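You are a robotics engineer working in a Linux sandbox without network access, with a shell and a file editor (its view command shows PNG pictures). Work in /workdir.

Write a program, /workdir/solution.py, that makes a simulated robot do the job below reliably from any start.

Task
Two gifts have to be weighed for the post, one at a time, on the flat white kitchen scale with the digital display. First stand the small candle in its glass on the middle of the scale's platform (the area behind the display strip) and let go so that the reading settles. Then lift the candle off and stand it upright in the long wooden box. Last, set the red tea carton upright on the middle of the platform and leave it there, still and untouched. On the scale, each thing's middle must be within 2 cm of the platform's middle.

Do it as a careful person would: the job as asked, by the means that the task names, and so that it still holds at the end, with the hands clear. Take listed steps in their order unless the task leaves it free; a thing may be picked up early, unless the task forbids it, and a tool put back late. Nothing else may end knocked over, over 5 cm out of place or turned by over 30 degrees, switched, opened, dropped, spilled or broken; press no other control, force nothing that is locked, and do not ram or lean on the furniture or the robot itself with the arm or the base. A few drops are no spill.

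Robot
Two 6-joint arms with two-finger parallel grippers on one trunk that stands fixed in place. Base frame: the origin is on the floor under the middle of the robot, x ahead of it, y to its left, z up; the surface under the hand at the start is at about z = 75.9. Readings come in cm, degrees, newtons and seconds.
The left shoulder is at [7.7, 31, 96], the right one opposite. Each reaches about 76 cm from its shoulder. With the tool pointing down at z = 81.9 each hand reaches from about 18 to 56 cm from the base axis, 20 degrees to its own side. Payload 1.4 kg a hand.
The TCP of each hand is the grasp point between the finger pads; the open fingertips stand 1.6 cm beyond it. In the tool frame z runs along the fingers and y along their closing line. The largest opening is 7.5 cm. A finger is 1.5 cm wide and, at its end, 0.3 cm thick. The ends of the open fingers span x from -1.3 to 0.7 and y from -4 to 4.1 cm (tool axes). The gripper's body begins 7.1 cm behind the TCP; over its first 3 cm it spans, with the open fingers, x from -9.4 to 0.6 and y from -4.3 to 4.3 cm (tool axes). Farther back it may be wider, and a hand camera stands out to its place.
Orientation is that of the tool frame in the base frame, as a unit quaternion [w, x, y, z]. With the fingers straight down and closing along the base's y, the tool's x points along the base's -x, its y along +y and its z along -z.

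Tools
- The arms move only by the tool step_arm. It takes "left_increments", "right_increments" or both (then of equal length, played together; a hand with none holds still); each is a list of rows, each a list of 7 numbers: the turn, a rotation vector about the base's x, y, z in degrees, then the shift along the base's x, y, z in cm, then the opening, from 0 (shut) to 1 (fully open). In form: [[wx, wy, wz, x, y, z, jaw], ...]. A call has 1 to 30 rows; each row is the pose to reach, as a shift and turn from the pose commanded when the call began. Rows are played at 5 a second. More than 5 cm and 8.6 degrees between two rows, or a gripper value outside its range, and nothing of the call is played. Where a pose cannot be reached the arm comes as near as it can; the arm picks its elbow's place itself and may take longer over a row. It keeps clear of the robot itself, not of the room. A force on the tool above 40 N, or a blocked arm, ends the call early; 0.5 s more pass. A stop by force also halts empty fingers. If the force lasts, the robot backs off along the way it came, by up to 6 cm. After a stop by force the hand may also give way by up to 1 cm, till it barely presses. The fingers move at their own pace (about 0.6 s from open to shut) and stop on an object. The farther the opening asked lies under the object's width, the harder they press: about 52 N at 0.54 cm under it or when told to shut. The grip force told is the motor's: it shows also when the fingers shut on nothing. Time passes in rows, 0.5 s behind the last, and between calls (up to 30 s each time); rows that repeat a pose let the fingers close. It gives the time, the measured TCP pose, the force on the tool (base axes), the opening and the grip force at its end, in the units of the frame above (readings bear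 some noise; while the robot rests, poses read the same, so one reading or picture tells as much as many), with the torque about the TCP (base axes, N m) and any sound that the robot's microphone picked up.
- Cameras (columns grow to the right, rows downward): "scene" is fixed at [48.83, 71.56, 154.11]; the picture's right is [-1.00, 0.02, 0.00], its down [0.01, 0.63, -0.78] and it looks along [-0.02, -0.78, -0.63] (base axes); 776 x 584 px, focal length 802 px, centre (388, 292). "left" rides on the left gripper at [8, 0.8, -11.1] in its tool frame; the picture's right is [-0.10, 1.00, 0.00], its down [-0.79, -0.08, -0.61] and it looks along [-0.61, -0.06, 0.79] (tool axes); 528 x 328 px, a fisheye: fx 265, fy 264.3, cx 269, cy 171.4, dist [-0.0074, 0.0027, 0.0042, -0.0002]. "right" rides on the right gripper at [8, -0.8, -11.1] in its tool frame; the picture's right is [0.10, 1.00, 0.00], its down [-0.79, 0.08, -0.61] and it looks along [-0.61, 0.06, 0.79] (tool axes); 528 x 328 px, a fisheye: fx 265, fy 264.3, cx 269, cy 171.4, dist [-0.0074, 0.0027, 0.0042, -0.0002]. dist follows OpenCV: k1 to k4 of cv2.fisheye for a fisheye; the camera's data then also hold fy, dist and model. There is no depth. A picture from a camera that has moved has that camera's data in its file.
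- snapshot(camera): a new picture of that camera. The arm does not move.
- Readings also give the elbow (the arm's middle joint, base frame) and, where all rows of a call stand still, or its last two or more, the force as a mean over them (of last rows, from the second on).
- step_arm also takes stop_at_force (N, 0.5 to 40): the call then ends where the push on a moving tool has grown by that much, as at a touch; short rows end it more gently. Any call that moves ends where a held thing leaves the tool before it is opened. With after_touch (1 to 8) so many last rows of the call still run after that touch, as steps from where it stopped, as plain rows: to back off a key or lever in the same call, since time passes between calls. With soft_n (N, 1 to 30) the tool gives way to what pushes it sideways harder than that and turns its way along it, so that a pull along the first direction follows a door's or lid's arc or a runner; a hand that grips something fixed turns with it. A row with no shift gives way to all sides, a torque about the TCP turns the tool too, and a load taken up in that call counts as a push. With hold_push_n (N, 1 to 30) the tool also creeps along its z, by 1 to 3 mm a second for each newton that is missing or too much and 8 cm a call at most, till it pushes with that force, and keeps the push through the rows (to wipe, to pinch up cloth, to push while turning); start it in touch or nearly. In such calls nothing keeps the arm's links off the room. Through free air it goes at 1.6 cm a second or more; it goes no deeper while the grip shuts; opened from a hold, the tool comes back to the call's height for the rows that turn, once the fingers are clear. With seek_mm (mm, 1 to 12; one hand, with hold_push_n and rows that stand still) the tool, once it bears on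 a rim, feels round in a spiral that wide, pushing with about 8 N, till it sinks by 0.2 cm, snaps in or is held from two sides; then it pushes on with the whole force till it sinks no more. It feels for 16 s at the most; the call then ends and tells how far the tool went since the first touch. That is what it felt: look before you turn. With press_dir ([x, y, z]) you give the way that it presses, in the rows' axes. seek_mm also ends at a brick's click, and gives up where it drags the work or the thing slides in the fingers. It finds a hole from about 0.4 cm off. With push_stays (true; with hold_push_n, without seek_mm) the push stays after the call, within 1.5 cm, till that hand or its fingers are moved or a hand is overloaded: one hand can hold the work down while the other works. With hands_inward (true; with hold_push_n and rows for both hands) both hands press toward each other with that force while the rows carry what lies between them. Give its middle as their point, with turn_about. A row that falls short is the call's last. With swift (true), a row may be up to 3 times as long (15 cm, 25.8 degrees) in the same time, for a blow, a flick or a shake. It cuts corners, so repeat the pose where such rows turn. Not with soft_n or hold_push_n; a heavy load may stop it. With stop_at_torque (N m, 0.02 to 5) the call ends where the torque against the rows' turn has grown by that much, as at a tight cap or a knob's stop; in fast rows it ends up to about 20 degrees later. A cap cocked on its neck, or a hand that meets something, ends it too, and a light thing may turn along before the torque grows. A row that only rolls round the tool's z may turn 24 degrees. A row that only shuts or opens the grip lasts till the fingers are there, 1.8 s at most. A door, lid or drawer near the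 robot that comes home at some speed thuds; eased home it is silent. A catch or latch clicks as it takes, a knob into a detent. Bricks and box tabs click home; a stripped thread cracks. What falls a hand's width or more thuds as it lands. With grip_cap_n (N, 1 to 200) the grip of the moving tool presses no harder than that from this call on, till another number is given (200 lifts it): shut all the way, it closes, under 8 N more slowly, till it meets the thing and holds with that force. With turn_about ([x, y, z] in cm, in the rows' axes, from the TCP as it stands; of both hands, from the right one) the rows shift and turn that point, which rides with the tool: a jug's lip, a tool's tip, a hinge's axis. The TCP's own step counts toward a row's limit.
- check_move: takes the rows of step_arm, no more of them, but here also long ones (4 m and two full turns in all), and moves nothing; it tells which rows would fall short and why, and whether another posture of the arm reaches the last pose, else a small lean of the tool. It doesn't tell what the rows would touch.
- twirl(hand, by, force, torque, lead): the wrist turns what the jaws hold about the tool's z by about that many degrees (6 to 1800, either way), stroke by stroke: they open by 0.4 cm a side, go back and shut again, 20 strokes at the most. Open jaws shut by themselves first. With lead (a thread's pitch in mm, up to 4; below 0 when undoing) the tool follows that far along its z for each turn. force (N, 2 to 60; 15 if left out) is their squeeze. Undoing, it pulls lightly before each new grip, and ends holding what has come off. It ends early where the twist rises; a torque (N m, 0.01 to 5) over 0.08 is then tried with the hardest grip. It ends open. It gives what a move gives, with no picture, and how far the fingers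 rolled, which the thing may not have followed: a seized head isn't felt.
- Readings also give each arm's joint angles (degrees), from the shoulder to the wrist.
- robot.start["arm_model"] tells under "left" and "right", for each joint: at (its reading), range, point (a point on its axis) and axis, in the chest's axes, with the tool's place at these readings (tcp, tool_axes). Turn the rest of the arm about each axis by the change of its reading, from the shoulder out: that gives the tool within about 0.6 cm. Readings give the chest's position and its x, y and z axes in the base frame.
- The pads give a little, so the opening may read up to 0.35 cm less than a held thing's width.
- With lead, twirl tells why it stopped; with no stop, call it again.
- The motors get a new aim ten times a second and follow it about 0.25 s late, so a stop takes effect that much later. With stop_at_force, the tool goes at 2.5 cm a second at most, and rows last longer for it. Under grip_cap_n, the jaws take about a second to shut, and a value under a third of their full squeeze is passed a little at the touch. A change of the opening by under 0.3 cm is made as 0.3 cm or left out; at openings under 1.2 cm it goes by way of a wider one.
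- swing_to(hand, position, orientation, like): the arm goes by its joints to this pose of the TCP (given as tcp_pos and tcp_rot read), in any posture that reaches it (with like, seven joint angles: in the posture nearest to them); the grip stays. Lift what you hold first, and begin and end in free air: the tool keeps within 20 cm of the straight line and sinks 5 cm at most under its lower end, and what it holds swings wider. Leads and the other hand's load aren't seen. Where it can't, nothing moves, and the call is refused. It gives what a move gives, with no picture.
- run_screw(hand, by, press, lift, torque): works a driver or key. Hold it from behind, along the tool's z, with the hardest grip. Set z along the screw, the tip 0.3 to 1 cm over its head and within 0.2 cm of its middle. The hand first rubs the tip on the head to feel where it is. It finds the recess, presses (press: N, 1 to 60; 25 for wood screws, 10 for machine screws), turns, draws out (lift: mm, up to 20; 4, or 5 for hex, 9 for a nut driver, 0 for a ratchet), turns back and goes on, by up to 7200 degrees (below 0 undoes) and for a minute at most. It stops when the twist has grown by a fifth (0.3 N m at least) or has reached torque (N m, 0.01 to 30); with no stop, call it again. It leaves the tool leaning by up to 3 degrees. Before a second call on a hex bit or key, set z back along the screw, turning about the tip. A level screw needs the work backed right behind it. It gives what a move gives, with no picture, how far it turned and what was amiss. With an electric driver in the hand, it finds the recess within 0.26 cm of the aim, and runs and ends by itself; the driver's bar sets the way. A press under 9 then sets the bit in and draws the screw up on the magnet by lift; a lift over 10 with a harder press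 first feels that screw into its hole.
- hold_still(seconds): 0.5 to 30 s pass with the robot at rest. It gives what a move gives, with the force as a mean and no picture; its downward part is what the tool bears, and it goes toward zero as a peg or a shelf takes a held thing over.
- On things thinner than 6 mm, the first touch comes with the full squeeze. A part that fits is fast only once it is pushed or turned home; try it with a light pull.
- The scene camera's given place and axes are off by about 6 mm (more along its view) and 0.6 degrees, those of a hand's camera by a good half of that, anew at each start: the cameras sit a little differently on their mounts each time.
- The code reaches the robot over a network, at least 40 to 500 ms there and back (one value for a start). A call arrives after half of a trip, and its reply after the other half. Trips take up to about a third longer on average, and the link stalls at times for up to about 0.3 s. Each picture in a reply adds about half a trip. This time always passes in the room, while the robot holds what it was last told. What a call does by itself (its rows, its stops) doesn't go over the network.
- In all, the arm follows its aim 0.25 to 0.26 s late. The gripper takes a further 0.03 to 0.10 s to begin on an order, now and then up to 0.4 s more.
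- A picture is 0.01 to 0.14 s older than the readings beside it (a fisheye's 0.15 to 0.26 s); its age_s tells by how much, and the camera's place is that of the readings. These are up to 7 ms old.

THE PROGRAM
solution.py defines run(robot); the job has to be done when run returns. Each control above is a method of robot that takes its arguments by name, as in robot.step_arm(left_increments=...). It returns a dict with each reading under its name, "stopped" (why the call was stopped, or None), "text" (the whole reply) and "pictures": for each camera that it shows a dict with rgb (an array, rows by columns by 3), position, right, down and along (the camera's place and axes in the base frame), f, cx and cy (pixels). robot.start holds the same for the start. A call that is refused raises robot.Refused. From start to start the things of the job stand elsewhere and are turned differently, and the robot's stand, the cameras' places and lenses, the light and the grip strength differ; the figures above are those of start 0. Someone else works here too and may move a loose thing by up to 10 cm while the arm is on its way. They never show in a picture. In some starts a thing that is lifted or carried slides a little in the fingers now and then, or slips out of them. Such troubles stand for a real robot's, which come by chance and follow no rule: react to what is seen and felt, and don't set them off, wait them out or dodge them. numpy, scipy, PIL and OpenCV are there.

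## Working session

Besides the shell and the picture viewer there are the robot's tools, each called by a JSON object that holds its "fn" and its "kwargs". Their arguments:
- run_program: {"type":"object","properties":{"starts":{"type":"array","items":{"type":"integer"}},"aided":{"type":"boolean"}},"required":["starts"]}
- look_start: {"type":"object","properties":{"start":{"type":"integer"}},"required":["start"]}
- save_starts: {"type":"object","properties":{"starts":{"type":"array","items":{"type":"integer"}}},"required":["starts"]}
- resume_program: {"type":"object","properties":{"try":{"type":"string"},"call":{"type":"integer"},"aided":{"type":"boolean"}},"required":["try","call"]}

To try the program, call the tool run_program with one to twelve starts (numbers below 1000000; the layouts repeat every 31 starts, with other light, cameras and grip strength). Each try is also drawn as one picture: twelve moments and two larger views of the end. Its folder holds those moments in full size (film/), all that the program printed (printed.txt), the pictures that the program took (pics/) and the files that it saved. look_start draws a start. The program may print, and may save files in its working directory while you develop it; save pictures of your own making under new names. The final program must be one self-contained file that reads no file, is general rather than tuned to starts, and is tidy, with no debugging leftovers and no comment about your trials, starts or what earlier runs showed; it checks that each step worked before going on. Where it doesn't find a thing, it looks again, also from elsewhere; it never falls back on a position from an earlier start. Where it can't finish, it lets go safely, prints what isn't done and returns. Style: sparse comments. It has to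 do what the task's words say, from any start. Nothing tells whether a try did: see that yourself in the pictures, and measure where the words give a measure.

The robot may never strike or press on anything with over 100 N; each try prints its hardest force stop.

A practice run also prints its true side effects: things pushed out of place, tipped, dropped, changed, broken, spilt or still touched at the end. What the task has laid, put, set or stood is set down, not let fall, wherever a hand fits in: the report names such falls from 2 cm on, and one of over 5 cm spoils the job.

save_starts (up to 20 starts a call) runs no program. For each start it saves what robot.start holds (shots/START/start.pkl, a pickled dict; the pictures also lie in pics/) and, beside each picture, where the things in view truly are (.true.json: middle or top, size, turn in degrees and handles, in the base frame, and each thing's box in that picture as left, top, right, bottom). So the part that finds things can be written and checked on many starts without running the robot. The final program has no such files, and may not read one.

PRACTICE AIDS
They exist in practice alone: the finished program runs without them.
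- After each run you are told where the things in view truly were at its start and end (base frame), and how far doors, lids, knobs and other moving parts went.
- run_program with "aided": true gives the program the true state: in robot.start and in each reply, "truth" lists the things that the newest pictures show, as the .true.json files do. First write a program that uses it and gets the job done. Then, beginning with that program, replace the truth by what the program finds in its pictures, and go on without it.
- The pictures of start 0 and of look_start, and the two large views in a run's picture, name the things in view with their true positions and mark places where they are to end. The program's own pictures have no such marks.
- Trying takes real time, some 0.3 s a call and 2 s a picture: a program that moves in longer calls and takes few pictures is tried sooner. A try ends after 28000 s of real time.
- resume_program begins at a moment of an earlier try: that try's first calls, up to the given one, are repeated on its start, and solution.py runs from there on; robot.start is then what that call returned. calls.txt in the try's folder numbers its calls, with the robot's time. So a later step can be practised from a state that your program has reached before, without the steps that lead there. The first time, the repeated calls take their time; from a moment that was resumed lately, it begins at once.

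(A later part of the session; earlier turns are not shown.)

```bash
cd /workdir; cat src/h_job.py src/f_arm.py
```

```text
# ---------------------------------------------------------------- the job

STEPS = (("candle", "scale"), ("candle", "box"), ("carton", "scale"))
NEEDED = ("scale", "box", "carton", "candle") #DEV
PARK_AZIMUTH = 55
SETBACKS_ALLOWED, DEAD_ENDS_ALLOWED = 10, 3
BRISK, CALM, GENTLE, SLOW = 3.5, 2.0, 1.2, 0.8
ON_MIDDLE = 1.2
SETTLING_S = 4


class Job:
    def __init__(self, robot):
        self.robot = robot
        self.arms = {side: Arm(robot, side) for side in SIDES}
        self.world = World(self.arms)
        self.left_to_do = list(STEPS)
        self.side = "left"
        self.views = []
        self.taken_from = self.taken_width = None
        self.retakes = 0

    # ------------------------------------------------------------ moving the arm at work

    @property
    def arm(self):
        return self.arms[self.side]

    def tool(self):
        return self.world.tool(self.side)

    def planner(self):
        return Planner(self.world, self.side)

    def go(self, path, speed, **options):
        if not self.arm.chain.can_follow(path[-1:]):
            raise Setback("the place is out of reach")
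        self.arm.follow(paced(self.arm.chain, self.arm.q, path, speed), **options)

    def travel(self, goal):
        if np.abs(goal - self.arm.q).max() > 2:
            self.go(self.planner().travel(goal), BRISK)

    def face(self, point, pitch, aside=0):
        azimuth = bearing(point[:2] - self.arm.chain.base[:2]) + aside * SIDES[self.side]
        self.travel(self.planner().tucked(azimuth, pitch))

    def park(self, sides=SIDES):
        for self.side in sides:
            self.travel(self.planner().tucked(PARK_AZIMUTH * SIDES[self.side]))

    def reach(self, pose, within=None, **options):
        """Go straight to a pose; within gives the errors allowed along the tool's axes."""
        self.go(self.planner().straight(self.tool(), pose), SLOW, **options)
        for _ in range(3 if within else 0):
            off = pose.pos - self.tool().pos
            if np.all(np.abs(off @ pose.rot) < within):
                break
            self.arm.correct(off)

    # ------------------------------------------------------------ looking

    def picture(self, camera):
        if camera in self.arms:
            return self.world.view(camera, self.arms[camera].picture())
        return self.world.view(camera, self.robot.snapshot(camera=camera)["pictures"][camera])

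    def look(self, watched=(), scene=False):
        self.views = [self.picture(camera) for camera in [self.side] + ["scene"] * scene]
        seen = self.world.update(self.views, watched)
        report(self, self.views) #DEV
        return seen

    def survey(self, needed):
        """Find all things and calibrate both arms, looking from further places while something is missing."""
        self.park()
        views = [self.picture("scene")]
        for aside in (0, 30, -30):
            for self.side in SIDES:
                for pitch in (10, 38):
                    self.face(TABLE_AREA[0], pitch, aside)
                    views.append(self.picture(self.side))
                self.park([self.side])
            self.world.survey(views)
            report(self, views) #DEV
            if len(self.world.things) == len(KINDS):
                return
        for name in needed:
            if name not in self.world.things:
                raise NoWay(f"the {name} cannot be found")

    def locate(self, name, goal):
        """See where a thing stands now that the hand is off it, from farther back if need be."""
        for pitch in (None, 10, 38):
            if pitch:
                self.face(self.world.pose(name).pos, pitch)
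            self.world.belief.loosen(name, NUDGE_SPREAD)
            if name in self.look((name, goal), scene=True):
                return
        self.survey((name, goal))

    def spots(self, goal):
        """Where a thing may be stood, each place with its cost."""
        pose = self.world.pose(goal)
        if goal == "scale":
            return [(pose.place(PLATFORM_MIDDLE), 0)]
        return [(pose.place([x, 0, BOX_FLOOR]), (x / 7) ** 2) for x in (0, -3, 3, -6, 6)]

    def is_at(self, name, goal):
        place = self.world.pose(goal).local(self.world.pose(name).pos)[:2]
        if goal == "scale":
            return length(place - PLATFORM_MIDDLE[:2]) < ON_MIDDLE
        return bool(np.all(np.abs(place) < np.subtract(BOX_INSIDE, CANDLE_RADIUS - 1)))

    # ------------------------------------------------------------ picking up

    def close_in(self, name, grasp):
        """Bring the open fingers round a thing, measuring it afresh at each step."""
        world = self.world
        planned = {other: world.pose(other) for other in world.things}
        self.travel(world.readings_for(self.side, grasp.stop(name, planned[name]).backed(APPROACH)))
        was_in = False
        for step in range(12):
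            world.belief.loosen(name, NUDGE_SPREAD)
            seen = step > 0 and name in self.look([name]) or name in self.look([name], scene=True)
            if not seen and (step == 0 or world.in_view(self.views, name)):
                raise Setback(f"the {name} is not where it was")
            if any(length(world.pose(other).pos - pose.pos) > 2 for other, pose in planned.items()):
                raise Setback("something has been moved")
            stop = grasp.stop(name, world.pose(name))
            off = self.tool().local(stop.pose.pos)
            note("off", off) #DEV
            short = (self.tool().pos - world.pose(name).pos) @ way_out(heading(stop.pose), 0)
            if np.all(np.abs(off) < (0.6, 0.4, 0.6)) and (name == "carton" or short < 0.9):
                return stop
            askew, blocked = abs(off[1]) > 0.1 + 0.03 * step, was_in and length(off) > 1
            was_in = length(off) < 4 and not (askew or blocked)
            if was_in:
                self.reach(stop.pose, in_touch=True)
            elif length(off) < 7.5:
                self.reach(stop.backed(3), within=(0.5, 0.1, 0.5))
            else:
                self.reach(stop.backed(6), within=(0.6, 0.3, 0.6))
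        raise Setback(f"the fingers do not get round the {name}")

    def holds(self, name):
        narrowest, widest = GIFTS[name].widths
        return self.arm.squeeze > 2 and narrowest < self.arm.opening < widest

    def check_hold(self, name):
        if not self.holds(name) or abs(self.arm.opening - self.taken_width) > 0.35:
            raise Setback(f"the {name} does not sit in the fingers")

    def find_in_fingers(self, name):
        self.world.attach(name, self.side, SLID_SPREAD)
        return name in self.look(scene=True)

    def pick(self, name, grasp):
        self.park([side for side in SIDES if side != grasp.side])
        self.side = grasp.side
        stop = self.close_in(name, grasp)
        self.arm.shut(GIFTS[name].squeeze)
        self.taken_from, self.taken_width = self.world.pose(name).pos, self.arm.opening
        self.check_hold(name)
        self.world.attach(name, self.side)
        self.reach(self.tool().shifted(1.5 * UP + stop.away), load=GIFTS[name].weight)
        self.check_hold(name)
        self.look(scene=True)

    # ------------------------------------------------------------ setting down

    def hover(self, name, spots):
        """Carry the held thing over the best of the spots; gives that spot and the tool's turn there."""
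        planner, held = self.planner(), self.world.grip(name)
        stop = planner.placing(name, spots, held)
        if stop.cost == np.inf:
            raise NoWay(f"there is no room to set the {name} down")
        spot = stop.pose.place(held.pos)
        self.go(planner.carry(name, stop.pose.shifted(UP * planner.height_to_clear(spot))), CALM)
        self.check_hold(name)
        return Pose(spot, stop.pose.rot)

    def bring(self, name, goal):
        """Carry the held thing over its place and measure both again from there."""
        world = self.world
        before = world.pose(goal)
        target = self.hover(name, self.spots(goal))
        world.belief.loosen(name, HELD_SPREAD)
        seen = self.look([goal], scene=True)
        if goal not in seen:
            raise NoWay(f"the {goal} is not where it was")
        if length(world.pose(goal).pos - before.pos) > 1.5:
            raise Setback(f"the {goal} has been moved")
        if name not in seen and self.find_in_fingers(name):
            raise Setback(f"the {name} has shifted in the fingers")
        return Pose(world.pose(goal).place(before.local(target.pos)), target.rot)

    def below(self, name):
        """The spot right under the held thing, and the tool's present turn."""
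        foot = self.world.pose(name).pos
        return Pose(np.r_[foot[:2], self.world.ground(name, foot[:2])], self.tool().rot)

    def set_down(self, name, target):
        """Lower the held thing till its support has the weight, then let go."""
        pose = target.shifted(-target.rot @ self.world.grip(name).pos)
        if self.tool().pos[2] > pose.pos[2] + 0.8:
            self.reach(pose.shifted(0.8 * UP), within=(0.4, 0.3, 0.4))
            self.check_hold(name)
        for depth in (0.5, 1.1, 1.7, 2.3):
            self.reach(pose.shifted(-depth * UP), load=0, in_touch=True)
            note("down", depth, self.tool().pos - pose.pos) #DEV
            if self.tool().pos[2] - pose.pos[2] > 0.3 - depth:
                break
        self.retakes = 0
        self.let_go(name)

    def let_go(self, name):
        if name in self.world.holder:
            self.world.stand(name, self.world.pose(name))
        self.arm.open()
        planner = self.planner()
        if planner.clearance([self.tool()], planner.hand, without=["robot"])[0] < 3:
            self.go(planner.withdrawal(), GENTLE)

    # ------------------------------------------------------------ the steps

    def recover(self, name, goal, setback):
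        """Get back to a known state: the thing either stands free or hangs measured in the fingers."""
        if name in self.world.holder and self.holds(name):
            self.taken_width = self.arm.opening
            self.find_in_fingers(name)
            if self.planner().can_stand(name, self.below(name).pos):
                self.set_down(name, self.below(name))
            elif isinstance(setback, NoWay):
                self.set_down(name, self.hover(name, [(self.taken_from, 0)]))
            else:
                return
        else:
            if name in self.world.holder:
                self.retakes = 2  # it has slipped out: even where it fell into its place, it is stood anew
            self.let_go(name)
        if isinstance(setback, NoWay):
            self.survey((name, goal))
        elif name in self.world.things:
            self.locate(name, goal)

    def attempt(self, name, goal):
        world = self.world
        if name not in world.things or goal not in world.things:
            self.survey((name, goal))
        if name not in world.holder and (self.retakes > 0 or not self.is_at(name, goal)):
            self.retakes -= 1
            grasp = plan_move(world, name, self.spots(goal))
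            if grasp is None:
                raise NoWay(f"no arm can take the {name} to the {goal}")
            self.pick(name, grasp)
        if name in world.holder:
            self.set_down(name, self.bring(name, goal))
            self.locate(name, goal)
        if goal == "scale" and self.is_at(name, goal):
            self.park()
            self.robot.hold_still(seconds=SETTLING_S)
            self.look(scene=True)
        if not self.is_at(name, goal):
            raise Setback(f"the {name} does not stand where it should")

    def transfer(self, name, goal):
        """Move a thing onto the scale or into the box, starting over after each setback."""
        setbacks = []
        while len(setbacks) < SETBACKS_ALLOWED and sum(isinstance(s, NoWay) for s in setbacks) < DEAD_ENDS_ALLOWED:
            try:
                if setbacks:
                    self.recover(name, goal, setbacks[-1])
                return self.attempt(name, goal)
            except Setback as setback:
                print(f"Setback: {setback}")
                note(f"AGAIN {setback}") #DEV
                setbacks.append(setback)
        raise setbacks[-1]

    def do(self):
        for name, goal in STEPS:
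            self.transfer(name, goal)
            self.left_to_do.pop(0)

    def finish(self):
        """Stand down whatever is still held, and take the hands away."""
        name = self.left_to_do[0][0] if self.left_to_do else None
        if name in self.world.holder and self.holds(name):
            self.taken_width = self.arm.opening
            with suppress(Setback):
                self.set_down(name, self.hover(name, [(self.taken_from, 0)]))
        if name in self.world.holder and self.holds(name):
            with suppress(Setback):
                self.set_down(name, self.below(name))
        with suppress(Setback):
            self.let_go(name)
            self.park()


def run(robot):
    job = Job(robot)
    try:
        job.do()
    except (Setback, np.linalg.LinAlgError) as reason:
        print(f"Giving up: {reason}")
    finally:
        job.finish()
    for name, goal in job.left_to_do:
        print(f"Not done: the {name} {'on the scale' if goal == 'scale' else 'in the box'}")
# ---------------------------------------------------------------- driving the soft joints

STIFFNESS = np.array([80.0, 80, 80, 10, 10, 10])  # N m per radian
FRICTION_LAG = np.array([0.2, 0.2, 0.6, 0.42, 0.3, 0.3])
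SHOULDER_LAG_PER_CM = 0.0135
RESIDUAL_LIMIT = np.array([0.4, 0.8, 0.9, 1.2, 0.6, 0.6])
LEARNING_RATE = 0.4
LARGEST_MISS = 3.5
MAX_ROWS = 30


class Arm:
    """One arm, driven in joint readings; its aim leads by what friction and load hold back."""

    def __init__(self, robot, side):
        self.robot, self.side = robot, side
        self.chain = Chain(robot.start, side)
        self.read(robot.start)
        self.camera_at = self.chain.forward(self.q).local(robot.start["pictures"][side]["position"])
        self.lose_aim()
        self.jaw = 1.0
        self.load = 0.0
        self.residual = {-1: np.zeros(6), 1: np.zeros(6)}

    def read(self, reply):
        rot = Rotation.from_quat(np.roll(reply[self.side + "_tcp_rot"], -1)).as_matrix()
        self.q = self.chain.inverse(Pose(np.array(reply[self.side + "_tcp_pos"], float), rot))
        self.opening = reply[self.side + "_grip_width"]
        self.squeeze = reply[self.side + "_grasp_force"]

    def lose_aim(self):
        """At the start and after a stop, the commanded pose is known only to lie near the measured one."""
        self.aim, self.way = self.q, np.zeros(6)
        self.aim_doubts = [0.75, 0.45, 0.3]

    def lead(self, q, way, load):
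        """How far the aim has to lie beyond joints that move this way under this load."""
        tool, axes, points = self.chain.frames(q)
        torque = np.sum(axes * np.cross(tool.pos - points, UP * load), -1) / 100
        lag = FRICTION_LAG + SHOULDER_LAG_PER_CM * length((points[4] - points[1])[:2]) * (np.arange(6) == 1)
        return np.degrees(torque / STIFFNESS) + way * lag + sum((way == w) * self.residual[w] for w in (-1, 1))

    def play(self, aims, **options):
        """Send joint aims as rows, with rows put in between where two lie too far apart."""
        poses = [self.chain.forward(self.aim)]
        for aim in aims:
            last, pose = poses[-1], self.chain.forward(aim)
            count = int(max(length(pose.pos - last.pos) / 4.8, length(turn_between(last.rot, pose.rot)) / 8.3)) + 1
            poses += [last.toward(pose, (k + 1) / count) for k in range(count)]
        for first in range(0, len(poses) - 1, MAX_ROWS):
            origin, *part = poses[first:first + MAX_ROWS + 1]
            rows = [[*turn_between(origin.rot, p.rot).tolist(), *(p.pos - origin.pos).tolist(), self.jaw] for p in part]
            try:
                reply = self.robot.step_arm(**{self.side + "_increments": rows}, **options)
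            except self.robot.Refused as refusal:
                raise Setback(f"a move was refused: {refusal}") from refusal
            self.read(reply)
            self.aim = self.chain.inverse(part[-1])
            if reply["stopped"] or any("out of reach" in key for key in reply):
                self.lose_aim()
                note("STOPPED", reply["text"]) #DEV
                if reply["stopped"] or length(part[-1].pos - origin.pos) > 1:
                    raise Setback(reply["stopped"] or "the arm fell short")

    def follow(self, path, load=None, in_touch=False):
        """Go through these joint readings, taking up or giving away load on the way."""
        loads = np.linspace(self.load, self.load if load is None else load, min(len(path), 3) + 1)[1:]
        way, driven = self.way.copy(), np.zeros(6, bool)
        idle_lead = self.aim - self.q - self.lead(self.q, way, self.load)
        turning_point, aims = self.q.copy(), []
        for i, q in enumerate(path):
            moves = np.abs(q - turning_point) > 0.03
            way[moves], turning_point[moves] = np.sign(q - turning_point)[moves], q[moves]
            driven |= moves
            self.load = loads[min(i, len(loads) - 1)]
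            aims.append(self.chain.within_limits(q + self.lead(q, way, self.load) + idle_lead * ~driven))
        self.way = way
        self.play(aims + aims[-1:])
        if length(self.chain.forward(self.q).pos - self.chain.forward(path[-1]).pos) > LARGEST_MISS:
            self.play([self.q] * 2)
            raise Setback("the arm is held back")
        missed = self.aim - self.q - self.lead(self.q, way, self.load)
        note(f"  follow {self.side} n={len(path)} miss", self.chain.forward(self.q).pos - self.chain.forward(path[-1]).pos, way * driven, missed, self.opening) #DEV
        if not in_touch:
            self.learn(missed * driven)

    def learn(self, missed):
        """Put a miss down to the aim while that is in doubt, and else to friction."""
        doubt = self.aim_doubts.pop(0) if self.aim_doubts else 0
        self.aim = self.aim - doubt * missed
        for way, residual in self.residual.items():
            residual += LEARNING_RATE * (1 - doubt) * missed * (self.way == way)
            np.clip(residual, -RESIDUAL_LIMIT, RESIDUAL_LIMIT, out=residual)

    def correct(self, shift):
        """Shift the tool a little by the three stiff joints alone."""
        tool, axes, points = self.chain.frames(self.q)
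        slopes = np.radians(np.cross(axes, tool.pos - points))[:3].T
        change = np.linalg.solve(slopes.T @ slopes + 0.003 * np.eye(3), slopes.T @ shift)
        self.follow([self.q + np.r_[change, 0, 0, 0]])

    def shut(self, force):
        self.jaw = 0.0
        self.play([self.aim] * 4, grip_cap_n=force)

    def open(self):
        """Stop pressing, then open the fingers."""
        self.load = 0.0
        if self.jaw < 1:
            self.play([self.q + self.lead(self.q, self.way, 0) / 2] * 2)
            self.jaw = 1.0
            self.play([self.aim] * 4)

    def picture(self):
        """A picture of the hand's camera, taken once the arm has stopped swaying."""
        for _ in range(4):
            picture = self.robot.snapshot(camera=self.side)["pictures"][self.side]
            if length(self.chain.forward(self.q).place(self.camera_at) - picture["position"]) < 0.2:
                break
            note("SWAY") #DEV
            self.read(self.robot.hold_still(seconds=1))
        return picture
```

```bash
cd /workdir; cat src/g_plan.py; cat dev/tail.py; cat dev/ev.py
```

```text
# ---------------------------------------------------------------- planning

STAND = Block(16, 43, 0, TABLE, 86.5)
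ARM_FOOT = drum(4, -10, 4)
APPROACH = 11.0
LEAST_SLACK, LEAST_ROOM, LEAST_CLEARANCE = 0.65, 2.5, -0.4
TUCK_RADIUS, TUCK_HEIGHT = 27, 103
HEIGHT_COST, CLIMB_COST, LENGTH_COST = 0.15, 0.4, 0.7


@dataclass(frozen=True)
class Gift:
    weight: float
    squeeze: float
    widths: tuple
    holds: dict  # the cost of each place for the TCP: (height, distance short of the middle)


GIFTS = {"candle": Gift(2.2, 40, (5.5, 7.3), {(4.4, 0): 0, (5.2, 0): 0.25, (5.2, 0.6): 1}),
         "carton": Gift(0.6, 8, (4.8, 7.0), {(4.8, 0): 0, (4.8, 2): 1, (5.2, 4): 3, (5.4, 5.5): 8})}


@dataclass
class Stop:
    """A tool pose at a thing, and the way from there into the free."""
    pose: Pose
    away: np.ndarray
    cost: float

    def backed(self, distance):
        return self.pose.shifted(self.away * distance)


@dataclass
class Grasp:
    side: str
    yaw: float
    pitch: float
    hold: tuple
    slope: float = 90

    def stop(self, name, thing):
        """The grasp on a thing as it stands now; the carton is taken across its width."""
        yaw = self.yaw + (wrap(bearing(thing.rot[:, 0]) - self.yaw, 180) if KINDS[name].period else 0)
        height, short = self.hold
        leaning = Pose(thing.pos, turn(np.degrees(np.cross(UP, thing.rot[:, 2]))))
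        pose = leaning @ tool_pose(height * UP + short * way_out(yaw, 0), yaw, self.pitch)
        return Stop(pose, leaning.rot @ way_out(yaw, self.slope), 0)


def way_out(yaw, slope):
    return about_z(yaw) @ [-np.cos(np.radians(slope)), 0, np.sin(np.radians(slope))]


def heading(tool):
    return bearing(tool.rot[:, 1]) - 90


def span(start, end):
    """Length of the way between two poses, two degrees counting as a cm."""
    return max(length(end.pos - start.pos), length(turn_between(start.rot, end.rot)) / 2)


def crowding(clearance):
    return np.maximum(2.5 - clearance, 0) ** 2


class Planner:
    """Grasps, places and routes for one arm among the things as they are known now."""

    def __init__(self, world, side):
        self.world, self.side = world, side
        self.chain = world.arms[side].chain
        self.solids = {name: [(world.pose(name), block) for block in KINDS[name].blocks]
                       for name in world.things if name not in world.holder}
        self.solids["robot"] = [(upright(0, 0, 0), STAND), (upright(*self.chain.base), ARM_FOOT)]
        self.solids["chairs"] = world.chairs
        self.hand = hand_balls(FULL_OPENING)

    def clearance(self, poses, balls, without=()):
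        """Least gap to the surroundings at each pose."""
        points = np.array([pose.place(balls[:, :3]) for pose in poses])
        gap = points[..., 2] - TABLE
        middle = points.mean((0, 1))
        size = length(points - middle).max() + 8
        for pose, block in [s for name in self.solids if name not in without for s in self.solids[name]]:
            if block.distance(pose.local(middle)) < size:
                gap = np.minimum(gap, block.distance(pose.local(points)))
        return (gap - balls[:, 3]).min(1)

    def strain(self, pose):
        """Cost of a pose for the joints; infinite where they cannot take it."""
        q = self.world.readings_for(self.side, pose)
        room, slack = self.chain.room(q), min(self.chain.slack(q), self.chain.slack(self.chain.inverse(pose)))
        if slack < LEAST_SLACK or room < LEAST_ROOM:
            return np.inf
        wrist_turn = ((q[4] - 90) / 60) ** 2 + (q[5] / 120) ** 2
        return 0.5 * max(2.5 - slack, 0) ** 2 + 0.03 * max(10 - room, 0) ** 2 + wrist_turn

    def rate(self, name, thing, pose, yaw, slopes):
        """The best way in and out for the hand at a thing that stands at this pose."""
        best = Stop(pose, UP, np.inf), 90
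        strain = self.strain(pose)
        if strain < np.inf:
            body = self.hand[self.hand[:, 2] < -5]
            for slope in slopes:
                away = way_out(yaw, slope)
                poses = [pose.shifted(away * d) for d in (0, 2, 4.5, 7.5, APPROACH)]
                gaps = self.clearance(poses, self.hand, without=[name])
                own = min(KINDS[name].blocks[0].distance(thing.local(p.place(body[:, :3]))).min() for p in poses[:3])
                cost = strain + self.strain(poses[-1]) / 3 + crowding(gaps).mean() + crowding(gaps.min()) \
                    + crowding(own + 1) + ((slope - slopes[0]) / 60) ** 2
                if min(gaps.min(), own) > LEAST_CLEARANCE and cost < best[0].cost:
                    best = Stop(pose, away, cost), slope
        return best

    def yaws_toward(self, point, step):
        return bearing(point[:2] - self.chain.base[:2]) + np.arange(-90, 91, step)

    def grasps(self, name, pitch, hold):
        """The cheapest grasp with this pitch and hold, and its cost."""
        thing = self.world.pose(name)
        yaws = bearing(thing.rot[:, 0]) + np.array([0, 180]) if KINDS[name].period else self.yaws_toward(thing.pos, 7.5)
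        best = np.inf, None
        for yaw in yaws:
            grasp = Grasp(self.side, yaw, pitch, hold)
            stop, grasp.slope = self.rate(name, thing, grasp.stop(name, thing).pose, yaw, slopes_for(pitch))
            if stop.cost < best[0]:
                best = stop.cost, grasp
        return best

    def placing(self, name, spots, held):
        """The cheapest way to stand a thing, held at this pose in the tool frame, on one of the spots."""
        best = Stop(None, UP, np.inf)
        load = load_balls(name, held)
        pitch = bearing(-held.rot[[2, 0], 2])
        for spot, spot_cost in spots:
            for yaw in self.yaws_toward(spot, 15):
                pose = tool_pose(spot, yaw, pitch)
                pose = pose.shifted(spot - pose.place(held.pos))
                stop, _ = self.rate(name, pose @ held, pose, yaw, slopes_for(pitch))
                if stop.cost + spot_cost < best.cost:
                    above = [pose.shifted(UP * h) for h in (3, 6.5, self.height_to_clear(spot))]
                    gaps = np.minimum(self.clearance(above, self.hand, [name]), self.clearance(above, load, [name]))
                    stop.cost += spot_cost + crowding(gaps.min()) + self.strain(above[-1]) / 3
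                    if gaps.min() > 0 and stop.cost < best.cost:
                        best = stop
        return best

    def can_stand(self, name, spot):
        """Whether the held thing hangs low over this spot and would stand clear of all else there."""
        thing = self.world.pose(name)
        stood = upright(*spot, bearing(thing.rot[:, 0])).shifted(0.5 * UP)
        return thing.pos[2] - spot[2] < 2.5 and self.clearance([stood], load_balls(name, upright(0, 0, 0)))[0] > 0.2

    def height_to_clear(self, spot):
        """How high above a spot the way down begins."""
        in_box = "box" in self.solids and BOX_HULL.beside(self.world.pose("box").local(spot)) < 0
        return BOX_HEIGHT + 1.5 if in_box else 3.0

    # ------------------------------------------------------------ routes, as lists of joint readings

    def tucked(self, azimuth, pitch=20):
        pose = tool_pose([*(self.chain.base + about_z(azimuth)[:, 0] * TUCK_RADIUS)[:2], TUCK_HEIGHT], azimuth, pitch)
        return self.chain.inverse(pose)

    def straight(self, start, end):
        """Readings along a straight line between two poses."""
        count = int(span(start, end)) + 1
        return [self.world.readings_for(self.side, start.toward(end, (k + 1) / count)) for k in range(count)]

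    def route_cost(self, path, balls):
        if not self.chain.can_follow(path):
            return np.inf
        poses = [self.world.tool(self.side, q) for q in path]
        gaps = np.concatenate([self.clearance(poses[i:i + 8], balls) for i in range(0, len(poses), 8)])
        if gaps.min() < min(gaps[0], gaps[-1], 0.8) - 0.5:
            return np.inf
        return crowding(gaps).sum() + 0.03 * len(path)

    def cheapest(self, paths, balls, surcharges=0):
        """The route that keeps clearest."""
        costs = np.array([self.route_cost(path, balls) for path in paths]) + surcharges
        note("  routes", costs) #DEV
        if min(costs) == np.inf:
            raise NoWay("there is no free way for the arm")
        return paths[int(np.argmin(costs))]

    def travel(self, goal):
        """A route for the empty hand to these joint readings."""
        start, here = self.world.arms[self.side].q, self.world.tool(self.side)
        tucks = [self.tucked(self.chain.sign * q[0]) for q in (start, goal)]
        outward = unit((here.pos - self.chain.base) * (1, 1, 0))
        rises = [[]] + [self.straight(here, here.shifted(by)) for by in (6 * UP, 14 * UP, 9 * outward + 5 * UP)]
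        paths = [rise + joint_line([rise[-1] if rise else start, *via, goal])
                 for rise in rises for via in ([], tucks[:1], tucks[1:], tucks)]
        return self.cheapest(paths, self.hand + [0, 0, 0, 1])

    def withdrawal(self):
        """A straight way into the free for the open hand, along the gap between its fingers."""
        here = self.world.tool(self.side)
        slopes = slopes_for(bearing(-here.rot[2, [2, 0]]))
        ends = [here.shifted(way_out(heading(here), slope) * distance)
                for slope in slopes for distance in (APPROACH, APPROACH / 2)]
        surcharges = 15 * crowding(self.clearance(ends, self.hand) - 2) + 5 * (np.arange(len(ends)) > 0)
        return self.cheapest([self.straight(here, end) for end in ends], self.hand, surcharges)

    def skim(self, corners, balls):
        """Poses along a track, as low as keeps them clear, and what that way costs."""
        track = [a.toward(b, k / count) for a, b in zip(corners, corners[1:])
                 for count in [int(span(a, b) / 1.5) + 1] for k in range(count)]
        track = corners[:1] * 3 + track + corners[-1:] * 4
        first, last = corners[0].pos[2], corners[-1].pos[2]
        levels = min(first, last) + np.arange(19.0)
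        climb = np.abs(levels[:, None] - levels)
        total, choices = 100 * np.abs(levels - first), []
        for pose in track:
            gaps = self.clearance([pose.at_height(level) for level in levels], balls)
            costs = total[:, None] + np.where(climb > 4, np.inf, CLIMB_COST * climb) \
                + (crowding(gaps) + HEIGHT_COST * (levels - levels[0])) * np.maximum(climb / 1.5, 1)
            choices.append(costs.argmin(0))
            total = costs.min(0)
        picked = [np.argmin(total + 100 * np.abs(levels - last))]
        for choice in choices[:0:-1]:
            picked.insert(0, choice[picked[0]])
        poses = [pose.at_height(levels[k]) for pose, k in zip(track, picked)]
        return poses[1:-1], HEIGHT_COST * sum(picked) + LENGTH_COST * len(track)

    def carry(self, name, goal):
        """A low route for a held thing to this tool pose, keeping it upright."""
        here = self.world.tool(self.side)
        balls = np.vstack([self.hand, load_balls(name, here.inverse() @ self.world.pose(name))])
        paths, surcharges = [], []
        for back, aside in itertools.product((0, 5, 10), (0, -8, 8)):
            backed = here.shifted(back * way_out(heading(here), 0))
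            middle = backed.toward(goal, 0.5).shifted(aside * unit(np.cross(UP, goal.pos - backed.pos)))
            poses, surcharge = self.skim([here, backed, middle, goal], balls)
            paths.append([q for a, b in zip([here, *poses], [*poses, goal]) for q in self.straight(a, b)])
            surcharges.append(surcharge)
        return self.cheapest(paths, balls, surcharges)


def slopes_for(pitch):
    return [90 - pitch] + [slope for slope in (10, 40, 65, 90) if abs(slope - 90 + pitch) > 12]


def load_balls(name, held):
    """Points all over a held thing, in the tool frame."""
    points = KINDS[name].blocks[0].surface()
    return np.c_[held.place(points), np.zeros(len(points))]


def joint_line(corners):
    return [a + (b - a) * (k + 1) / count for a, b in zip(corners, corners[1:])
            for count in [int(np.abs(b - a).max() / 1.5) + 1] for k in range(count)]


def paced(chain, start, path, speed):
    """One reading per row along a path, at up to speed cm a row; gently at both ends and near full stretch."""
    path = np.array([start, *path])
    rows = [max(span(chain.forward(a), chain.forward(b)) / speed, abs(b[2] - a[2]) / max(chain.bend(b) / 6, 3), 1e-6)
            for a, b in zip(path, path[1:])]
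    gone = np.cumsum([0, *rows])
    count = int(gone[-1]) + 3
    steps = np.minimum(np.minimum(np.arange(count) + 1, count - np.arange(count) - 0.3), 3)
    marks = np.cumsum(steps) / steps.sum() * gone[-1]
    return list(np.array([np.interp(marks, gone, column) for column in path.T]).T)


def plan_move(world, name, spots):
    """The arm and grasp that suit both where a thing stands and where it goes."""
    options = []
    for side, pitch, (hold, hold_cost) in itertools.product(SIDES, range(0, 76, 5), GIFTS[name].holds.items()):
        cost, grasp = Planner(world, side).grasps(name, pitch, hold)
        if grasp:
            options.append((cost + ((pitch - 25) / 40) ** 2 + hold_cost, grasp))
    best = np.inf, None
    for cost, grasp in sorted(options, key=lambda option: option[0]):
        if cost < best[0]:
            held = grasp.stop(name, world.pose(name)).pose.inverse() @ world.pose(name)
            total = cost + Planner(world, grasp.side).placing(name, spots, held).cost
            if total < best[0]:
                best = total, grasp
    note("plan", name, best) #DEV
    return best[1]



# ================= development only
import pickle, time, traceback, os
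np.set_printoptions(precision=2, suppress=True, linewidth=200)
cv2.setNumThreads(1)
_f = open('dev.txt', 'w'); LOG = []; TRUTH = {}; PICS = [0]; NOW = [0]
NAMES = {'jar candle': 'candle', 'tea box': 'carton', 'peg box': 'box'}
def note(*a): print('[%d t%.0f]' % (len(LOG) - 1, NOW[0]), *a, file=_f, flush=True)
class Spy:
    def __init__(s, robot): s.r = robot; s.start = robot.start; s.Refused = robot.Refused; LOG.append(('start', robot.start))
    def __getattr__(s, k):
        def call(**kw):
            r = getattr(s.r, k)(**kw); r['kw'] = kw; LOG.append((k, r)); NOW[0] = r.get('time_s', NOW[0])
            if k == 'snapshot':
                for t in r.get('truth', []):
                    if t['name'] in NAMES and 'centre' in t: TRUTH[NAMES[t['name']]] = (np.array(t['centre']), t['yaw'], t['tilt'], len(LOG) - 1)
                    if t['name'] == 'kitchen scale pan': TRUTH['scale'] = (np.array(t['top']) - about_z(t['yaw']) @ [0, 1.8, .9], t['yaw'], 0, len(LOG) - 1)
            for key in r:
                if 'sound' in key or 'heard' in key: note('SOUND', r[key])
            return r
        return call
def report(job, views):
    w = job.world
    for v in views:
        note(' view', PICS[0], v.name, ' '.join(f'{n[:6]}:{m:.2f}/{s:.1f}' for n, (m, s) in v.matches.items()))
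        S = 1.5 if v.name != 'scene' else 1; im = cv2.resize(v.rgb[..., ::-1].copy(), None, fx=S, fy=S, interpolation=cv2.INTER_CUBIC)
        for n in w.things:
            p = w.pose(n); rows = KINDS[n].outline(p.local(v.pose.pos)); P = p.place(rows[:, :3])
            for u in (v.project(P[w.unhidden(v, n, P)]) + .5) * S - .5: cv2.circle(im, tuple(np.clip(np.round(u * 8), -999, 99999).astype(int).tolist()), 8, (255, 0, 0), -1, cv2.LINE_AA, 3)
        cv2.imwrite('v%02d.jpg' % PICS[0], im); PICS[0] += 1
    for n in NEEDED:
        if n in w.things:
            p = w.pose(n); c = p.place([0, 0, {'candle': 3.3, 'carton': 3.9, 'box': 4.5, 'scale': .9}[n]])
            if n in TRUTH and TRUTH[n][3] >= len(LOG) - 3:
                t = TRUTH[n]; note('   ', n, 'true', t[0], 'tilt', t[2], 'err', c - t[0], 'yaw %.1f' % (wrap(bearing(p.rot[:, 0]) - t[1], KINDS[n].period) if KINDS[n].period else 0), w.error(n) if n in w.holder else '')
            elif not TRUTH: note('   ', n, c, 'yaw %.1f' % bearing(p.rot[:, 0]), w.error(n) if n in w.holder else '')
_run = run
def run(robot):
    t = time.process_time()
    try: _run(Spy(robot))
    except Exception: note(traceback.format_exc()); print(traceback.format_exc()[-400:])
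    finally: pickle.dump(LOG, open('log.pkl', 'wb')); print('calls', len(LOG), 'cpu %.0f' % (time.process_time() - t))
exec(open('/workdir/dev/new.py').read())
def digest(run):
    L=log_of(run); last={}; print('==',run)
    notes={}
    for l in open(f'/workdir/runs/{run}/dev.txt'):
        if l.startswith('[') and any(k in l for k in ('AGAIN','MOVED','SOUND','Traceback','find scale in [\'scene\']')): notes.setdefault(int(l[1:].split()[0]),[]).append(l.split('] ',1)[1].strip()[:110])
    prev=None; held=None
    for i,(k,r) in enumerate(L):
        now={NAMES[t['name']]:t for t in r.get('truth',[]) if t['name'] in NAMES and 'centre' in t}
        w={s:r.get(s+'_grip_width') for s in SIDES}
        if w['left'] is not None:
            h=[s for s in SIDES if 4<w[s]<7.3]; was=held; held=h[0] if h else None
        else: was=held
        for n,t in now.items():
            if n in last:
                d=np.array(t['centre'])-last[n]['centre']; dy=wrap(t['yaw']-last[n]['yaw'])
                if (length(d)>.35 or abs(dy)>4 or abs(t['tilt']-last[n]['tilt'])>2) and (not (held and was and n in GIFTS) or t['tilt']>3): print('  ',i,k,n,last[n]['centre'],'->',t['centre'],'dyaw',dy,'tilt',t['tilt'],'held' if held else '')
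            last[n]=t
        if was and not held:
            pan=[t for t in r.get('truth',[]) if t['name']=='kitchen scale pan']
            for n in GIFTS:
                if n in last and pan and length(np.subtract(last[n]['centre'],pan[0]['top'])[:2])<6: print('  ',i,n,'on scale, off by %.1f'%length(np.subtract(last[n]['centre'],pan[0]['top'])[:2]))
        for x in notes.get(i,[]): print('  ',i,x)
for r in sys.argv[1:]: digest(os.path.basename(r))
```

```bash
cd /workdir; cat src/e_world.py
```

```text
# ---------------------------------------------------------------- where everything is

SCENE_SPREAD = (0.5, 0.5, 0.5, 0.6, 0.6, 0.6)
MOUNT_SPREAD = (0.35, 0.35, 0.35, 0.35, 0.35, 0.35)
OFFSET_SPREAD = np.array([0.7, 2.2, 2.2, 2.2, 2.2, 2.2])
PLAY_SPREAD = np.array([0.1, 0.15, 0.2, 0.3, 0.3, 0.3])
STANDING_SPREAD = np.array([0.01, 0.01, 4, 0.8, 0.8, 0.03])
NUDGE_SPREAD = np.array([0, 0, 1, 0.2, 0.2, 0])
LEANING_SPREAD = np.array([10, 10, 0, 0, 0, 0.7])
HELD_SPREAD = np.array([1, 5, 1, 0.4, 0.05, 0.4])
SLID_SPREAD = np.array([1, 8, 1, 1.2, 0.05, 1.2])
DRIFT_PER_MISFIT = np.array([0, 0, 10, 0.8, 0.8, 0])
LINK_CORNERS = 4.5 * np.array(list(itertools.product((-1, 1), repeat=3)))
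MOVED_AT_MOST = 13
TABLE_AREA = (np.array([55.0, 0.0]), 55)
CHANCE = 0.25
LANDMARKS = ("scale", "box", "carton", "tray")
TABLE_SET = ("lamp", "napkins", "shaker", "second shaker")


def nudged(pose, change):
    return Pose(pose.pos + change[3:], turn(change[:3]) @ pose.rot)


class Belief:
    """Jointly Gaussian errors, six to a name."""

    def __init__(self, names):
        self.slots = {name: np.arange(6 * i, 6 * i + 6) for i, name in enumerate(names)}
        self.mean = np.zeros(6 * len(names))
        self.cov = np.zeros((len(self.mean),) * 2)

    def loosen(self, name, spread, keep=1.0):
        i = self.slots[name]
        self.mean[i] *= keep
        self.cov[i] *= keep
        self.cov[:, i] *= keep
        self.cov[i, i] += np.square(spread)

    def reset(self, name, spread):
        self.loosen(name, spread, keep=0)

    def twists(self, pose_at, x, names):
        """How a pose turns and how its point at the origin shifts with each error."""
        here = pose_at(x)
        twists = np.zeros((6, len(x)))
        for i in np.concatenate([self.slots[name] for name in names]):
            there = pose_at(x + 1e-3 * (np.arange(len(x)) == i))
            spin = (there.rot @ here.rot.T)[[2, 0, 1], [1, 2, 0]]
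            twists[:, i] = 1e3 * np.r_[spin, there.pos - here.pos - np.cross(spin, here.pos)]
        return twists


@dataclass
class Trace:
    """A thing's outline as one picture should show it."""
    name: str
    rows: np.ndarray
    share: float
    twists: np.ndarray


class World:
    """The things' poses and the errors of cameras and joints, all estimated from pictures."""

    def __init__(self, arms):
        self.arms = arms
        self.things = {}
        self.holder = {}
        self.chairs = []
        self.posture = {side: arm.q for side, arm in arms.items()}
        self.belief = Belief(["scene", *KINDS, *(name + " misfit" for name in (*KINDS, "fingers")),
                              *(side + part for side in arms for part in (" offsets", " play", " mount"))])
        self.forget_calibration()

    def forget_calibration(self):
        self.mount_known = set()
        self.belief.reset("scene", SCENE_SPREAD)
        for side in self.arms:
            self.belief.reset(side + " offsets", OFFSET_SPREAD)
            self.belief.reset(side + " play", PLAY_SPREAD)
            self.belief.reset(side + " mount", MOUNT_SPREAD)

    def error(self, name, x=None):
        return (self.belief.mean if x is None else x)[self.belief.slots[name]]

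    def play_kept(self, side, q):
        return np.exp(-length(q - self.posture[side]) / 60)

    def joint_error(self, side, q, x=None):
        return self.error(side + " offsets", x) + self.play_kept(side, q) * self.error(side + " play", x)

    def tool(self, side, q=None, x=None):
        """Where the tool truly is at these joint readings."""
        q = self.arms[side].q if q is None else q
        return self.arms[side].chain.forward(q + self.joint_error(side, q, x))

    def readings_for(self, side, pose):
        """Joint readings at which the tool truly has this pose; beyond reach, those of the straight arm."""
        chain = self.arms[side].chain
        q = chain.inverse(pose)
        return q - self.joint_error(side, q - self.error(side + " offsets")) if chain.slack(q) > 0.15 else q

    def grip(self, name, x=None):
        """A thing's pose in the frame of what carries it."""
        return nudged(self.things[name], self.error(name, x))

    def pose(self, name, x=None):
        return self.tool(self.holder[name], x=x) @ self.grip(name, x) if name in self.holder else self.grip(name, x)

    def camera(self, view, x=None):
        if view.name == "scene":
            return nudged(view.given, self.error("scene", x))
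        return self.tool(view.name, view.q, x) @ nudged(view.mount, self.error(view.name + " mount", x))

    def stand(self, name, pose, spread=STANDING_SPREAD):
        self.holder.pop(name, None)
        self.things[name] = upright(*pose.pos[:2], self.ground(name, pose.pos[:2]), bearing(pose.rot[:, 0]))
        self.belief.reset(name, spread)
        around = self.things[name].place(1.25 * KINDS[name].blocks[0].surface())
        if name in GIFTS and np.ptp(self.ground(name, around[:, :2])):
            self.belief.loosen(name, LEANING_SPREAD)  # it may stand across an edge

    def attach(self, name, side, spread=HELD_SPREAD):
        self.things[name] = self.tool(side).inverse() @ self.pose(name)
        self.holder[name] = side
        self.belief.reset(name, spread)

    def ground(self, name, xy):
        """Height of what the named thing would stand on there."""
        height = np.full(np.shape(xy)[:-1], TABLE)
        for support, (half_x, half_y), power, top in SUPPORTS:
            if support in self.things and name not in ("tray", "scale", "box"):
                pose = self.pose(support)
                local = np.abs((xy - pose.pos[:2]) @ pose.rot[:2, :2]) / (half_x, half_y)
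                height = np.where(np.sum(local ** power, -1) < 1, TABLE + top, height)
        return height

    def tints(self, name, rows, feet):
        """The outline's colour steps for a thing at these places: in the box, wax is lighter than the wood."""
        if name == "candle" and "box" in self.things:
            inside = BOX_HULL.distance(self.pose("box").local(feet)) < 0
            return np.where(inside[..., None, None], LIGHTER, rows[:, 9:])
        return rows[:, 9:]

    def solids(self, without=()):
        return [(pose, block) for name in self.things if name not in without
                for pose in [self.pose(name)] for block in KINDS[name].blocks]

    # ------------------------------------------------------------ fitting outlines

    def view(self, camera, picture):
        """A fresh picture with the robot masked out."""
        view = View(camera, picture)
        if camera != "scene":
            arm = self.arms[camera]
            view.q, view.opening = arm.q, arm.opening
            view.mount = arm.chain.forward(arm.q).inverse() @ view.given
        view.pose = self.camera(view)
        for side, arm in self.arms.items():
            tool, _, joints = arm.chain.frames(arm.q + self.joint_error(side, arm.q))
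            for corners in hand_solids(arm.opening)[:-3 if side == camera else None]:
                view.cover(view.free, tool.place(corners), margin=5)
            if side != camera:
                for a, b in zip(joints, joints[1:5]):
                    view.cover(view.free, np.vstack([a + LINK_CORNERS, b + LINK_CORNERS]))
        return view

    def turn_to(self, view):
        """Let the joints' play change with the way that the arm has come for this picture."""
        if view.name != "scene":
            keep = self.play_kept(view.name, view.q)
            self.belief.loosen(view.name + " play", PLAY_SPREAD * np.sqrt(1 - keep ** 2), keep)
            self.posture[view.name] = view.q

    def unhidden(self, view, name, points):
        """Which points have a free line of sight to the camera."""
        free = sample(view.free, view.project(points)) > 0
        for pose, block in self.solids(without=[name]):
            if block.high > 2:
                free &= ~block.crossed(pose.local(points), pose.local(view.pose.pos))
        return free

    def outlined(self, view, name, x):
        pose = self.tool(view.name, view.q, x) if name == "fingers" else self.pose(name, x)
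        return nudged(pose, self.error(name + " misfit", x))

    def trace(self, view, name, x):
        view = view.posed(self.camera(view, x))
        pose = self.outlined(view, name, x)
        causes = ["scene"] if view.name == "scene" else [view.name + part for part in (" offsets", " play", " mount")]
        twists = -self.belief.twists(lambda y: self.camera(view, y), x, causes)
        carrier = view.name if name == "fingers" else self.holder.get(name)
        causes = [name + " misfit"] + [name] * (name != "fingers")
        causes += [carrier + " offsets", carrier + " play"] if carrier else []
        twists += self.belief.twists(lambda y: self.outlined(view, name, y), x, causes)
        if name == "fingers":
            return Trace(name, finger_outline(view.opening), 1.0, twists)
        rows = KINDS[name].outline(pose.local(view.pose.pos))
        points = pose.place(rows[:, :3])
        if name == "candle" and "box" in self.things:
            box, beyond = self.pose("box"), points + 40 * unit(points - view.pose.pos)
            rows[BOX_HULL.crossed(box.local(beyond), box.local(view.pose.pos)), 9:] = ANY  # wax against wood
        rows[:, 9:] = self.tints(name, rows, pose.pos)
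        shown = self.unhidden(view, name, points)
        return Trace(name, rows[shown], shown.sum() / max(len(rows), 1), twists)

    def projected(self, view, trace, x):
        """Pixels and normals of a trace, and the pixels' slopes against the errors."""
        view = view.posed(self.camera(view, x))
        rows = placed_rows(self.outlined(view, trace.name, x), trace.rows)
        slopes = view.slopes(rows[:, :3])
        slopes = np.concatenate([np.cross(rows[:, None, :3], slopes), slopes], -1) @ trace.twists
        return (*view.edges(rows), slopes)

    def traces(self, view, names, x):
        return [trace for name in names for trace in [self.trace(view, name, x)] if len(trace.rows) >= 6]

    def rough_fit(self, view, traces):
        """Grid search along the ways in which the outlines are least certain, three at a time."""
        x = self.belief.mean.copy()
        values, vectors = np.linalg.eigh(self.belief.cov)
        root = vectors * np.sqrt(np.maximum(values, 0))
        tint = np.vstack([trace.rows[:, 9:] for trace in traces])
        modes = None
        for first, span in ((0, 2.8), (3, 2.8), (0, 0.7), (6, 2.8)):
            uv, normal, slopes = map(np.concatenate, zip(*(self.projected(view, t, x) for t in traces)))
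            if modes is None:
                effects = slopes.reshape(-1, len(x)) @ root
                modes = root @ np.linalg.eigh(effects.T @ effects)[1][:, ::-1]
            ways = modes[:, first:first + 3]
            shifts = slopes @ ways
            reach = span * np.percentile(length(shifts.transpose(0, 2, 1)), 90, axis=0)
            if reach.max() < 4:
                continue
            blur = max(2.0, reach.max() / 14)
            steps = np.array(list(itertools.product(*(np.linspace(-span, span, 2 * n + 1) if n else [0]
                                                      for n in (reach / blur / 1.6).round().astype(int)))))
            contrast = view.contrast(uv + np.einsum("nij,kj->kni", shifts, steps), normal, tint, blur)
            x += ways @ steps[np.argmax(sureness(contrast).sum(1) - 0.4 * np.sum(steps ** 2, 1))]
        return x

    def fine_fit(self, view, traces, x):
        """Pull the outlines onto the edges nearby; gives the errors and their covariance."""
        mean, cov = self.belief.mean, self.belief.cov
        for reach in (8, 6, 5, 4, 3, 2.5, 2):
            info, pull = np.zeros_like(cov), np.zeros_like(mean)
            for trace in traces:
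                uv, normal, slopes = self.projected(view, trace, x)
                slopes = np.einsum("ni,nij->nj", normal, slopes)
                offsets = np.linspace(-reach, reach, 33)
                contrast = view.contrast(uv + offsets[:, None, None] * normal, normal, trace.rows[:, 9:], reach / 4)
                best = np.argmax(sureness(contrast) * np.exp(-0.5 * (offsets[:, None] / reach) ** 2), 0)
                for _ in range(4):
                    near = np.clip(best + np.c_[[-1, 0, 1]], 0, 32)
                    best = np.take_along_axis(near, np.take_along_axis(contrast, near, 0).argmax(0)[None], 0)[0]
                weight = sureness(contrast[best, np.arange(len(best))]) ** 2 * (np.abs(best - 16) < 16)
                weight /= 1.5 * (1 + (3 * offsets[best] / reach) ** 2)
                info += slopes.T @ (slopes * weight[:, None])
                pull += slopes.T @ (weight * offsets[best])
            after = np.linalg.solve(np.eye(len(x)) + cov @ info, cov)
            x = mean + after @ (pull + info @ (x - mean))
        return x, (after + after.T) / 2

    def match(self, view, trace, x):
        """How well the picture bears out a trace, from 0 to 1."""
        uv, normal, _ = self.projected(view, trace, x)
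        nearby = uv + np.linspace(-1.5, 1.5, 5)[:, None, None] * normal
        return float(sureness(view.contrast(nearby, normal, trace.rows[:, 9:], 1.4)).max(0).mean())

    def attempt(self, view, names, rough=True):
        """Fit the named things; gives the errors, their covariance and the things that the picture bears out."""
        self.turn_to(view)
        for name in names:
            self.belief.reset(name + " misfit", np.repeat([4, 1], 3) * KINDS.get(name, FINGERS).misfit)
        while True:
            x, cov = self.belief.mean.copy(), self.belief.cov
            traces = self.traces(view, names, x)
            if traces and rough:
                x = self.rough_fit(view, traces)
                traces = self.traces(view, names, x)
            if traces:
                x, cov = self.fine_fit(view, traces, x)
            view.matches = {t.name: (self.match(view, t, x), t.share) for t in traces} #DEV
            names = [t.name for t in traces if self.match(view, t, x) >= KINDS.get(t.name, FINGERS).least_fit]
            if len(names) == len(traces):
                view.pose = self.camera(view, x)
                return x, cov, {t.name: t.share for t in traces}

    def fit(self, view, names=None, rough=True):
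        """Learn from a picture; gives the share in view of each thing that it bears out."""
        if names is None and view.name not in ("scene", *self.mount_known) and self.fit(view, ["fingers"]):
            self.mount_known.add(view.name)
        self.belief.mean, self.belief.cov, seen = self.attempt(view, names or list(self.things), rough)
        return seen

    # ------------------------------------------------------------ searching

    def scan(self, views, name, spots, yaws, blur_cm, hiding=False):
        """Evidence for upright poses at spots that lie close together: (evidence, x, y, yaw) each."""
        feet = np.c_[spots, self.ground(name, spots)]
        middle = feet.mean(0)
        scores = []
        for yaw in yaws:
            pose, evidence = upright(*middle, yaw), np.zeros(len(spots))
            for view in views:
                rows = KINDS[name].outline(pose.local(view.pose.pos))
                rows = placed_rows(pose, rows[::1 + len(rows) // 70])
                uv = view.project(rows[:, :3] + (feet - middle)[:, None])
                free = sample(view.free, uv) > 0
                if hiding:
                    free &= self.unhidden(view, name, rows[:, :3])
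                blur = blur_cm * view.pixels_per_cm(middle)
                sure = sureness(view.contrast(uv, view.edges(rows)[1], self.tints(name, rows, feet), blur))
                evidence += np.sum((sure - CHANCE) * free, 1) / max(len(rows), 1)
            scores.append(np.c_[evidence, spots, np.full(len(spots), yaw)])
        return np.vstack(scores)

    def polish(self, views, name, row, spacing):
        """The best pose near a scan's row."""
        yaws = row[3] + 7 * spacing * np.arange(-2, 3) if KINDS[name].period else [0]
        finer = self.scan(views, name, row[1:3] + square_grid(3, 1) * spacing, yaws, 0.8 * spacing, hiding=True)
        return finer[np.argmax(finer[:, 0])]

    def likely_spots(self, views, name, spots):
        """The spots that are in view, have the thing's colour and are not taken by another thing."""
        kind = KINDS[name]
        marks = np.c_[spots, self.ground(name, spots)] + kind.colour_at
        patch = marks[:, None] + np.vstack([np.eye(3), -np.eye(3)]) * kind.colour_spread
        likely = np.zeros(len(spots), bool)
        for view in views:
            mask = view.colour(kind.colour) if kind.colour else view.free
            likely |= sample(mask, view.project(patch)).mean(1) > 0.3
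        for other in self.things:
            if other != name and other not in self.holder and not may_overlap(name, other):
                apart = KINDS[other].blocks[-1].beside(self.pose(other).local(marks))
                likely &= apart > kind.blocks[-1].least_half() - 1.5
        return spots[likely]

    def search(self, views, name, centre, reach):
        """The best pose of a thing within reach of a point, as a scan's row."""
        kind = KINDS[name]
        step = 1.5 if kind.period else 0.8
        spots = square_grid(reach, step)
        spots = self.likely_spots(views, name, centre + spots[length(spots) <= reach])
        found = [np.zeros(4)]
        if len(spots):
            tiles = np.unique(spots // 12, axis=0, return_inverse=True)[1].ravel()
            yaws = np.arange(0, kind.period or 1, 10)
            scores = np.vstack([self.scan(views, name, spots[tiles == t], yaws, step / 2) for t in np.unique(tiles)])
            while len(scores) and len(found) <= 8:
                best = scores[np.argmax(scores[:, 0])]
                scores = scores[(length(scores[:, 1:3] - best[1:3]) > 2 * step)
                                | (np.abs(wrap(scores[:, 3] - best[3], kind.period or 360)) > 25)]
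                found.append(self.polish(views, name, self.polish(views, name, best, 0.4 * step), 0.15 * step))
        self.found = sorted(found, key=lambda row: -row[0]) #DEV
        return max(found, key=lambda row: row[0])

    def find(self, views, name, spread=STANDING_SPREAD):
        """Search the whole table for a thing; the table set is looked for on its tray."""
        centre, reach = TABLE_AREA
        if name in TABLE_SET and "tray" in self.things:
            centre, reach = self.pose("tray").pos[:2], TRAY_AXES[0]
        evidence, x, y, yaw = self.search(views, name, centre, reach)
        note(f"find {name} in {[v.name for v in views]}", *self.found[:3]) #DEV
        if evidence >= KINDS[name].least_evidence:
            self.stand(name, upright(x, y, 0, yaw), spread)
        return evidence >= KINDS[name].least_evidence

    def find_chairs(self, views):
        """Blocks round the chairs' red backs: round the space that looks red in every picture of it."""
        ticks = np.arange(-54, 55, 1.5)
        spots = TABLE_AREA[0] + np.stack(np.meshgrid(ticks, ticks), -1)
        masks = [cv2.morphologyEx(view.colour("red"), cv2.MORPH_CLOSE, np.ones((15, 15))) for view in views]
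        if "carton" in self.things:
            for view, mask in zip(views, masks):
                view.cover(mask, self.pose("carton").place(KINDS["carton"].blocks[0].surface()), margin=8)
        tops = np.zeros(spots.shape[:2])
        for z in TABLE + np.arange(2, 16):
            points = np.dstack([spots, tops * 0 + z])
            shown = np.array([sample(view.free, view.project(points)) > 0 for view in views])
            red = np.array([sample(mask, view.project(points)) > 0.5 for view, mask in zip(views, masks)])
            tops[np.all(red | ~shown, 0) & (shown.sum(0) >= 3)] = z
        count, labels = cv2.connectedComponents((tops > 0).astype(np.uint8))
        self.chairs = []
        for part in (labels == k for k in range(1, count)):
            middle, size, yaw = cv2.minAreaRect(spots[part].astype(np.float32))
            if max(size) > 12:
                block = Block(*np.divide(size, 2), min(size) / 2, 0, np.percentile(tops[part], 80) + 1)
                self.chairs.append((upright(*middle, 0, yaw), block))

    def survey(self, views):
        """Find everything afresh: large things first, to calibrate the cameras, then all in all pictures."""
        self.things.clear()
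        for view in views:
            self.fit(view)
            for name in LANDMARKS:
                if name not in self.things and self.find([view], name, STANDING_SPREAD * (1, 1, 2, 5, 5, 1)):
                    if name not in self.fit(view, [name], rough=False):
                        del self.things[name]
        for view in views:
            self.attempt(view, list(self.things))
        self.things.clear()
        for name in KINDS:
            self.find(views, name)
        self.forget_calibration()
        for view in views:
            self.fit(view)
        self.find_chairs(views)

    def in_view(self, views, name):
        return max(self.trace(view, name, self.belief.mean).share for view in views) > 0.5

    def follow(self, views, name):
        """Take a new place for a thing if the pictures speak more for it than for the old one."""
        pose = self.pose(name)
        staying = self.polish(views, name, np.r_[0, pose.pos[:2], bearing(pose.rot[:, 0])], 0.15)
        best = self.search(views, name, pose.pos[:2], MOVED_AT_MOST)
        if best[0] > max(staying[0] + 0.08, KINDS[name].least_evidence):
            note(f"MOVED {name}", staying, best) #DEV
            self.stand(name, upright(*best[1:3], 0, best[3]))

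    def update(self, views, watched):
        """Follow things that have been moved, then learn from the pictures; gives each one's share in view."""
        for name in self.things:
            self.belief.loosen(name, KINDS[name].misfit * DRIFT_PER_MISFIT)
        confirmed = {name for view in views for name in self.attempt(view, list(self.things))[2]}
        for name in list(self.things):
            leaning = name in confirmed and self.pose(name).rot[2, 2] < np.cos(np.radians(7))
            doubtful = name in watched and not leaning or name not in confirmed and self.in_view(views, name)
            if doubtful and name not in self.holder:
                self.follow(views, name)
        seen = {}
        for view in views:
            for name, share in self.fit(view).items():
                seen[name] = max(share, seen.get(name, 0))
        return seen
```

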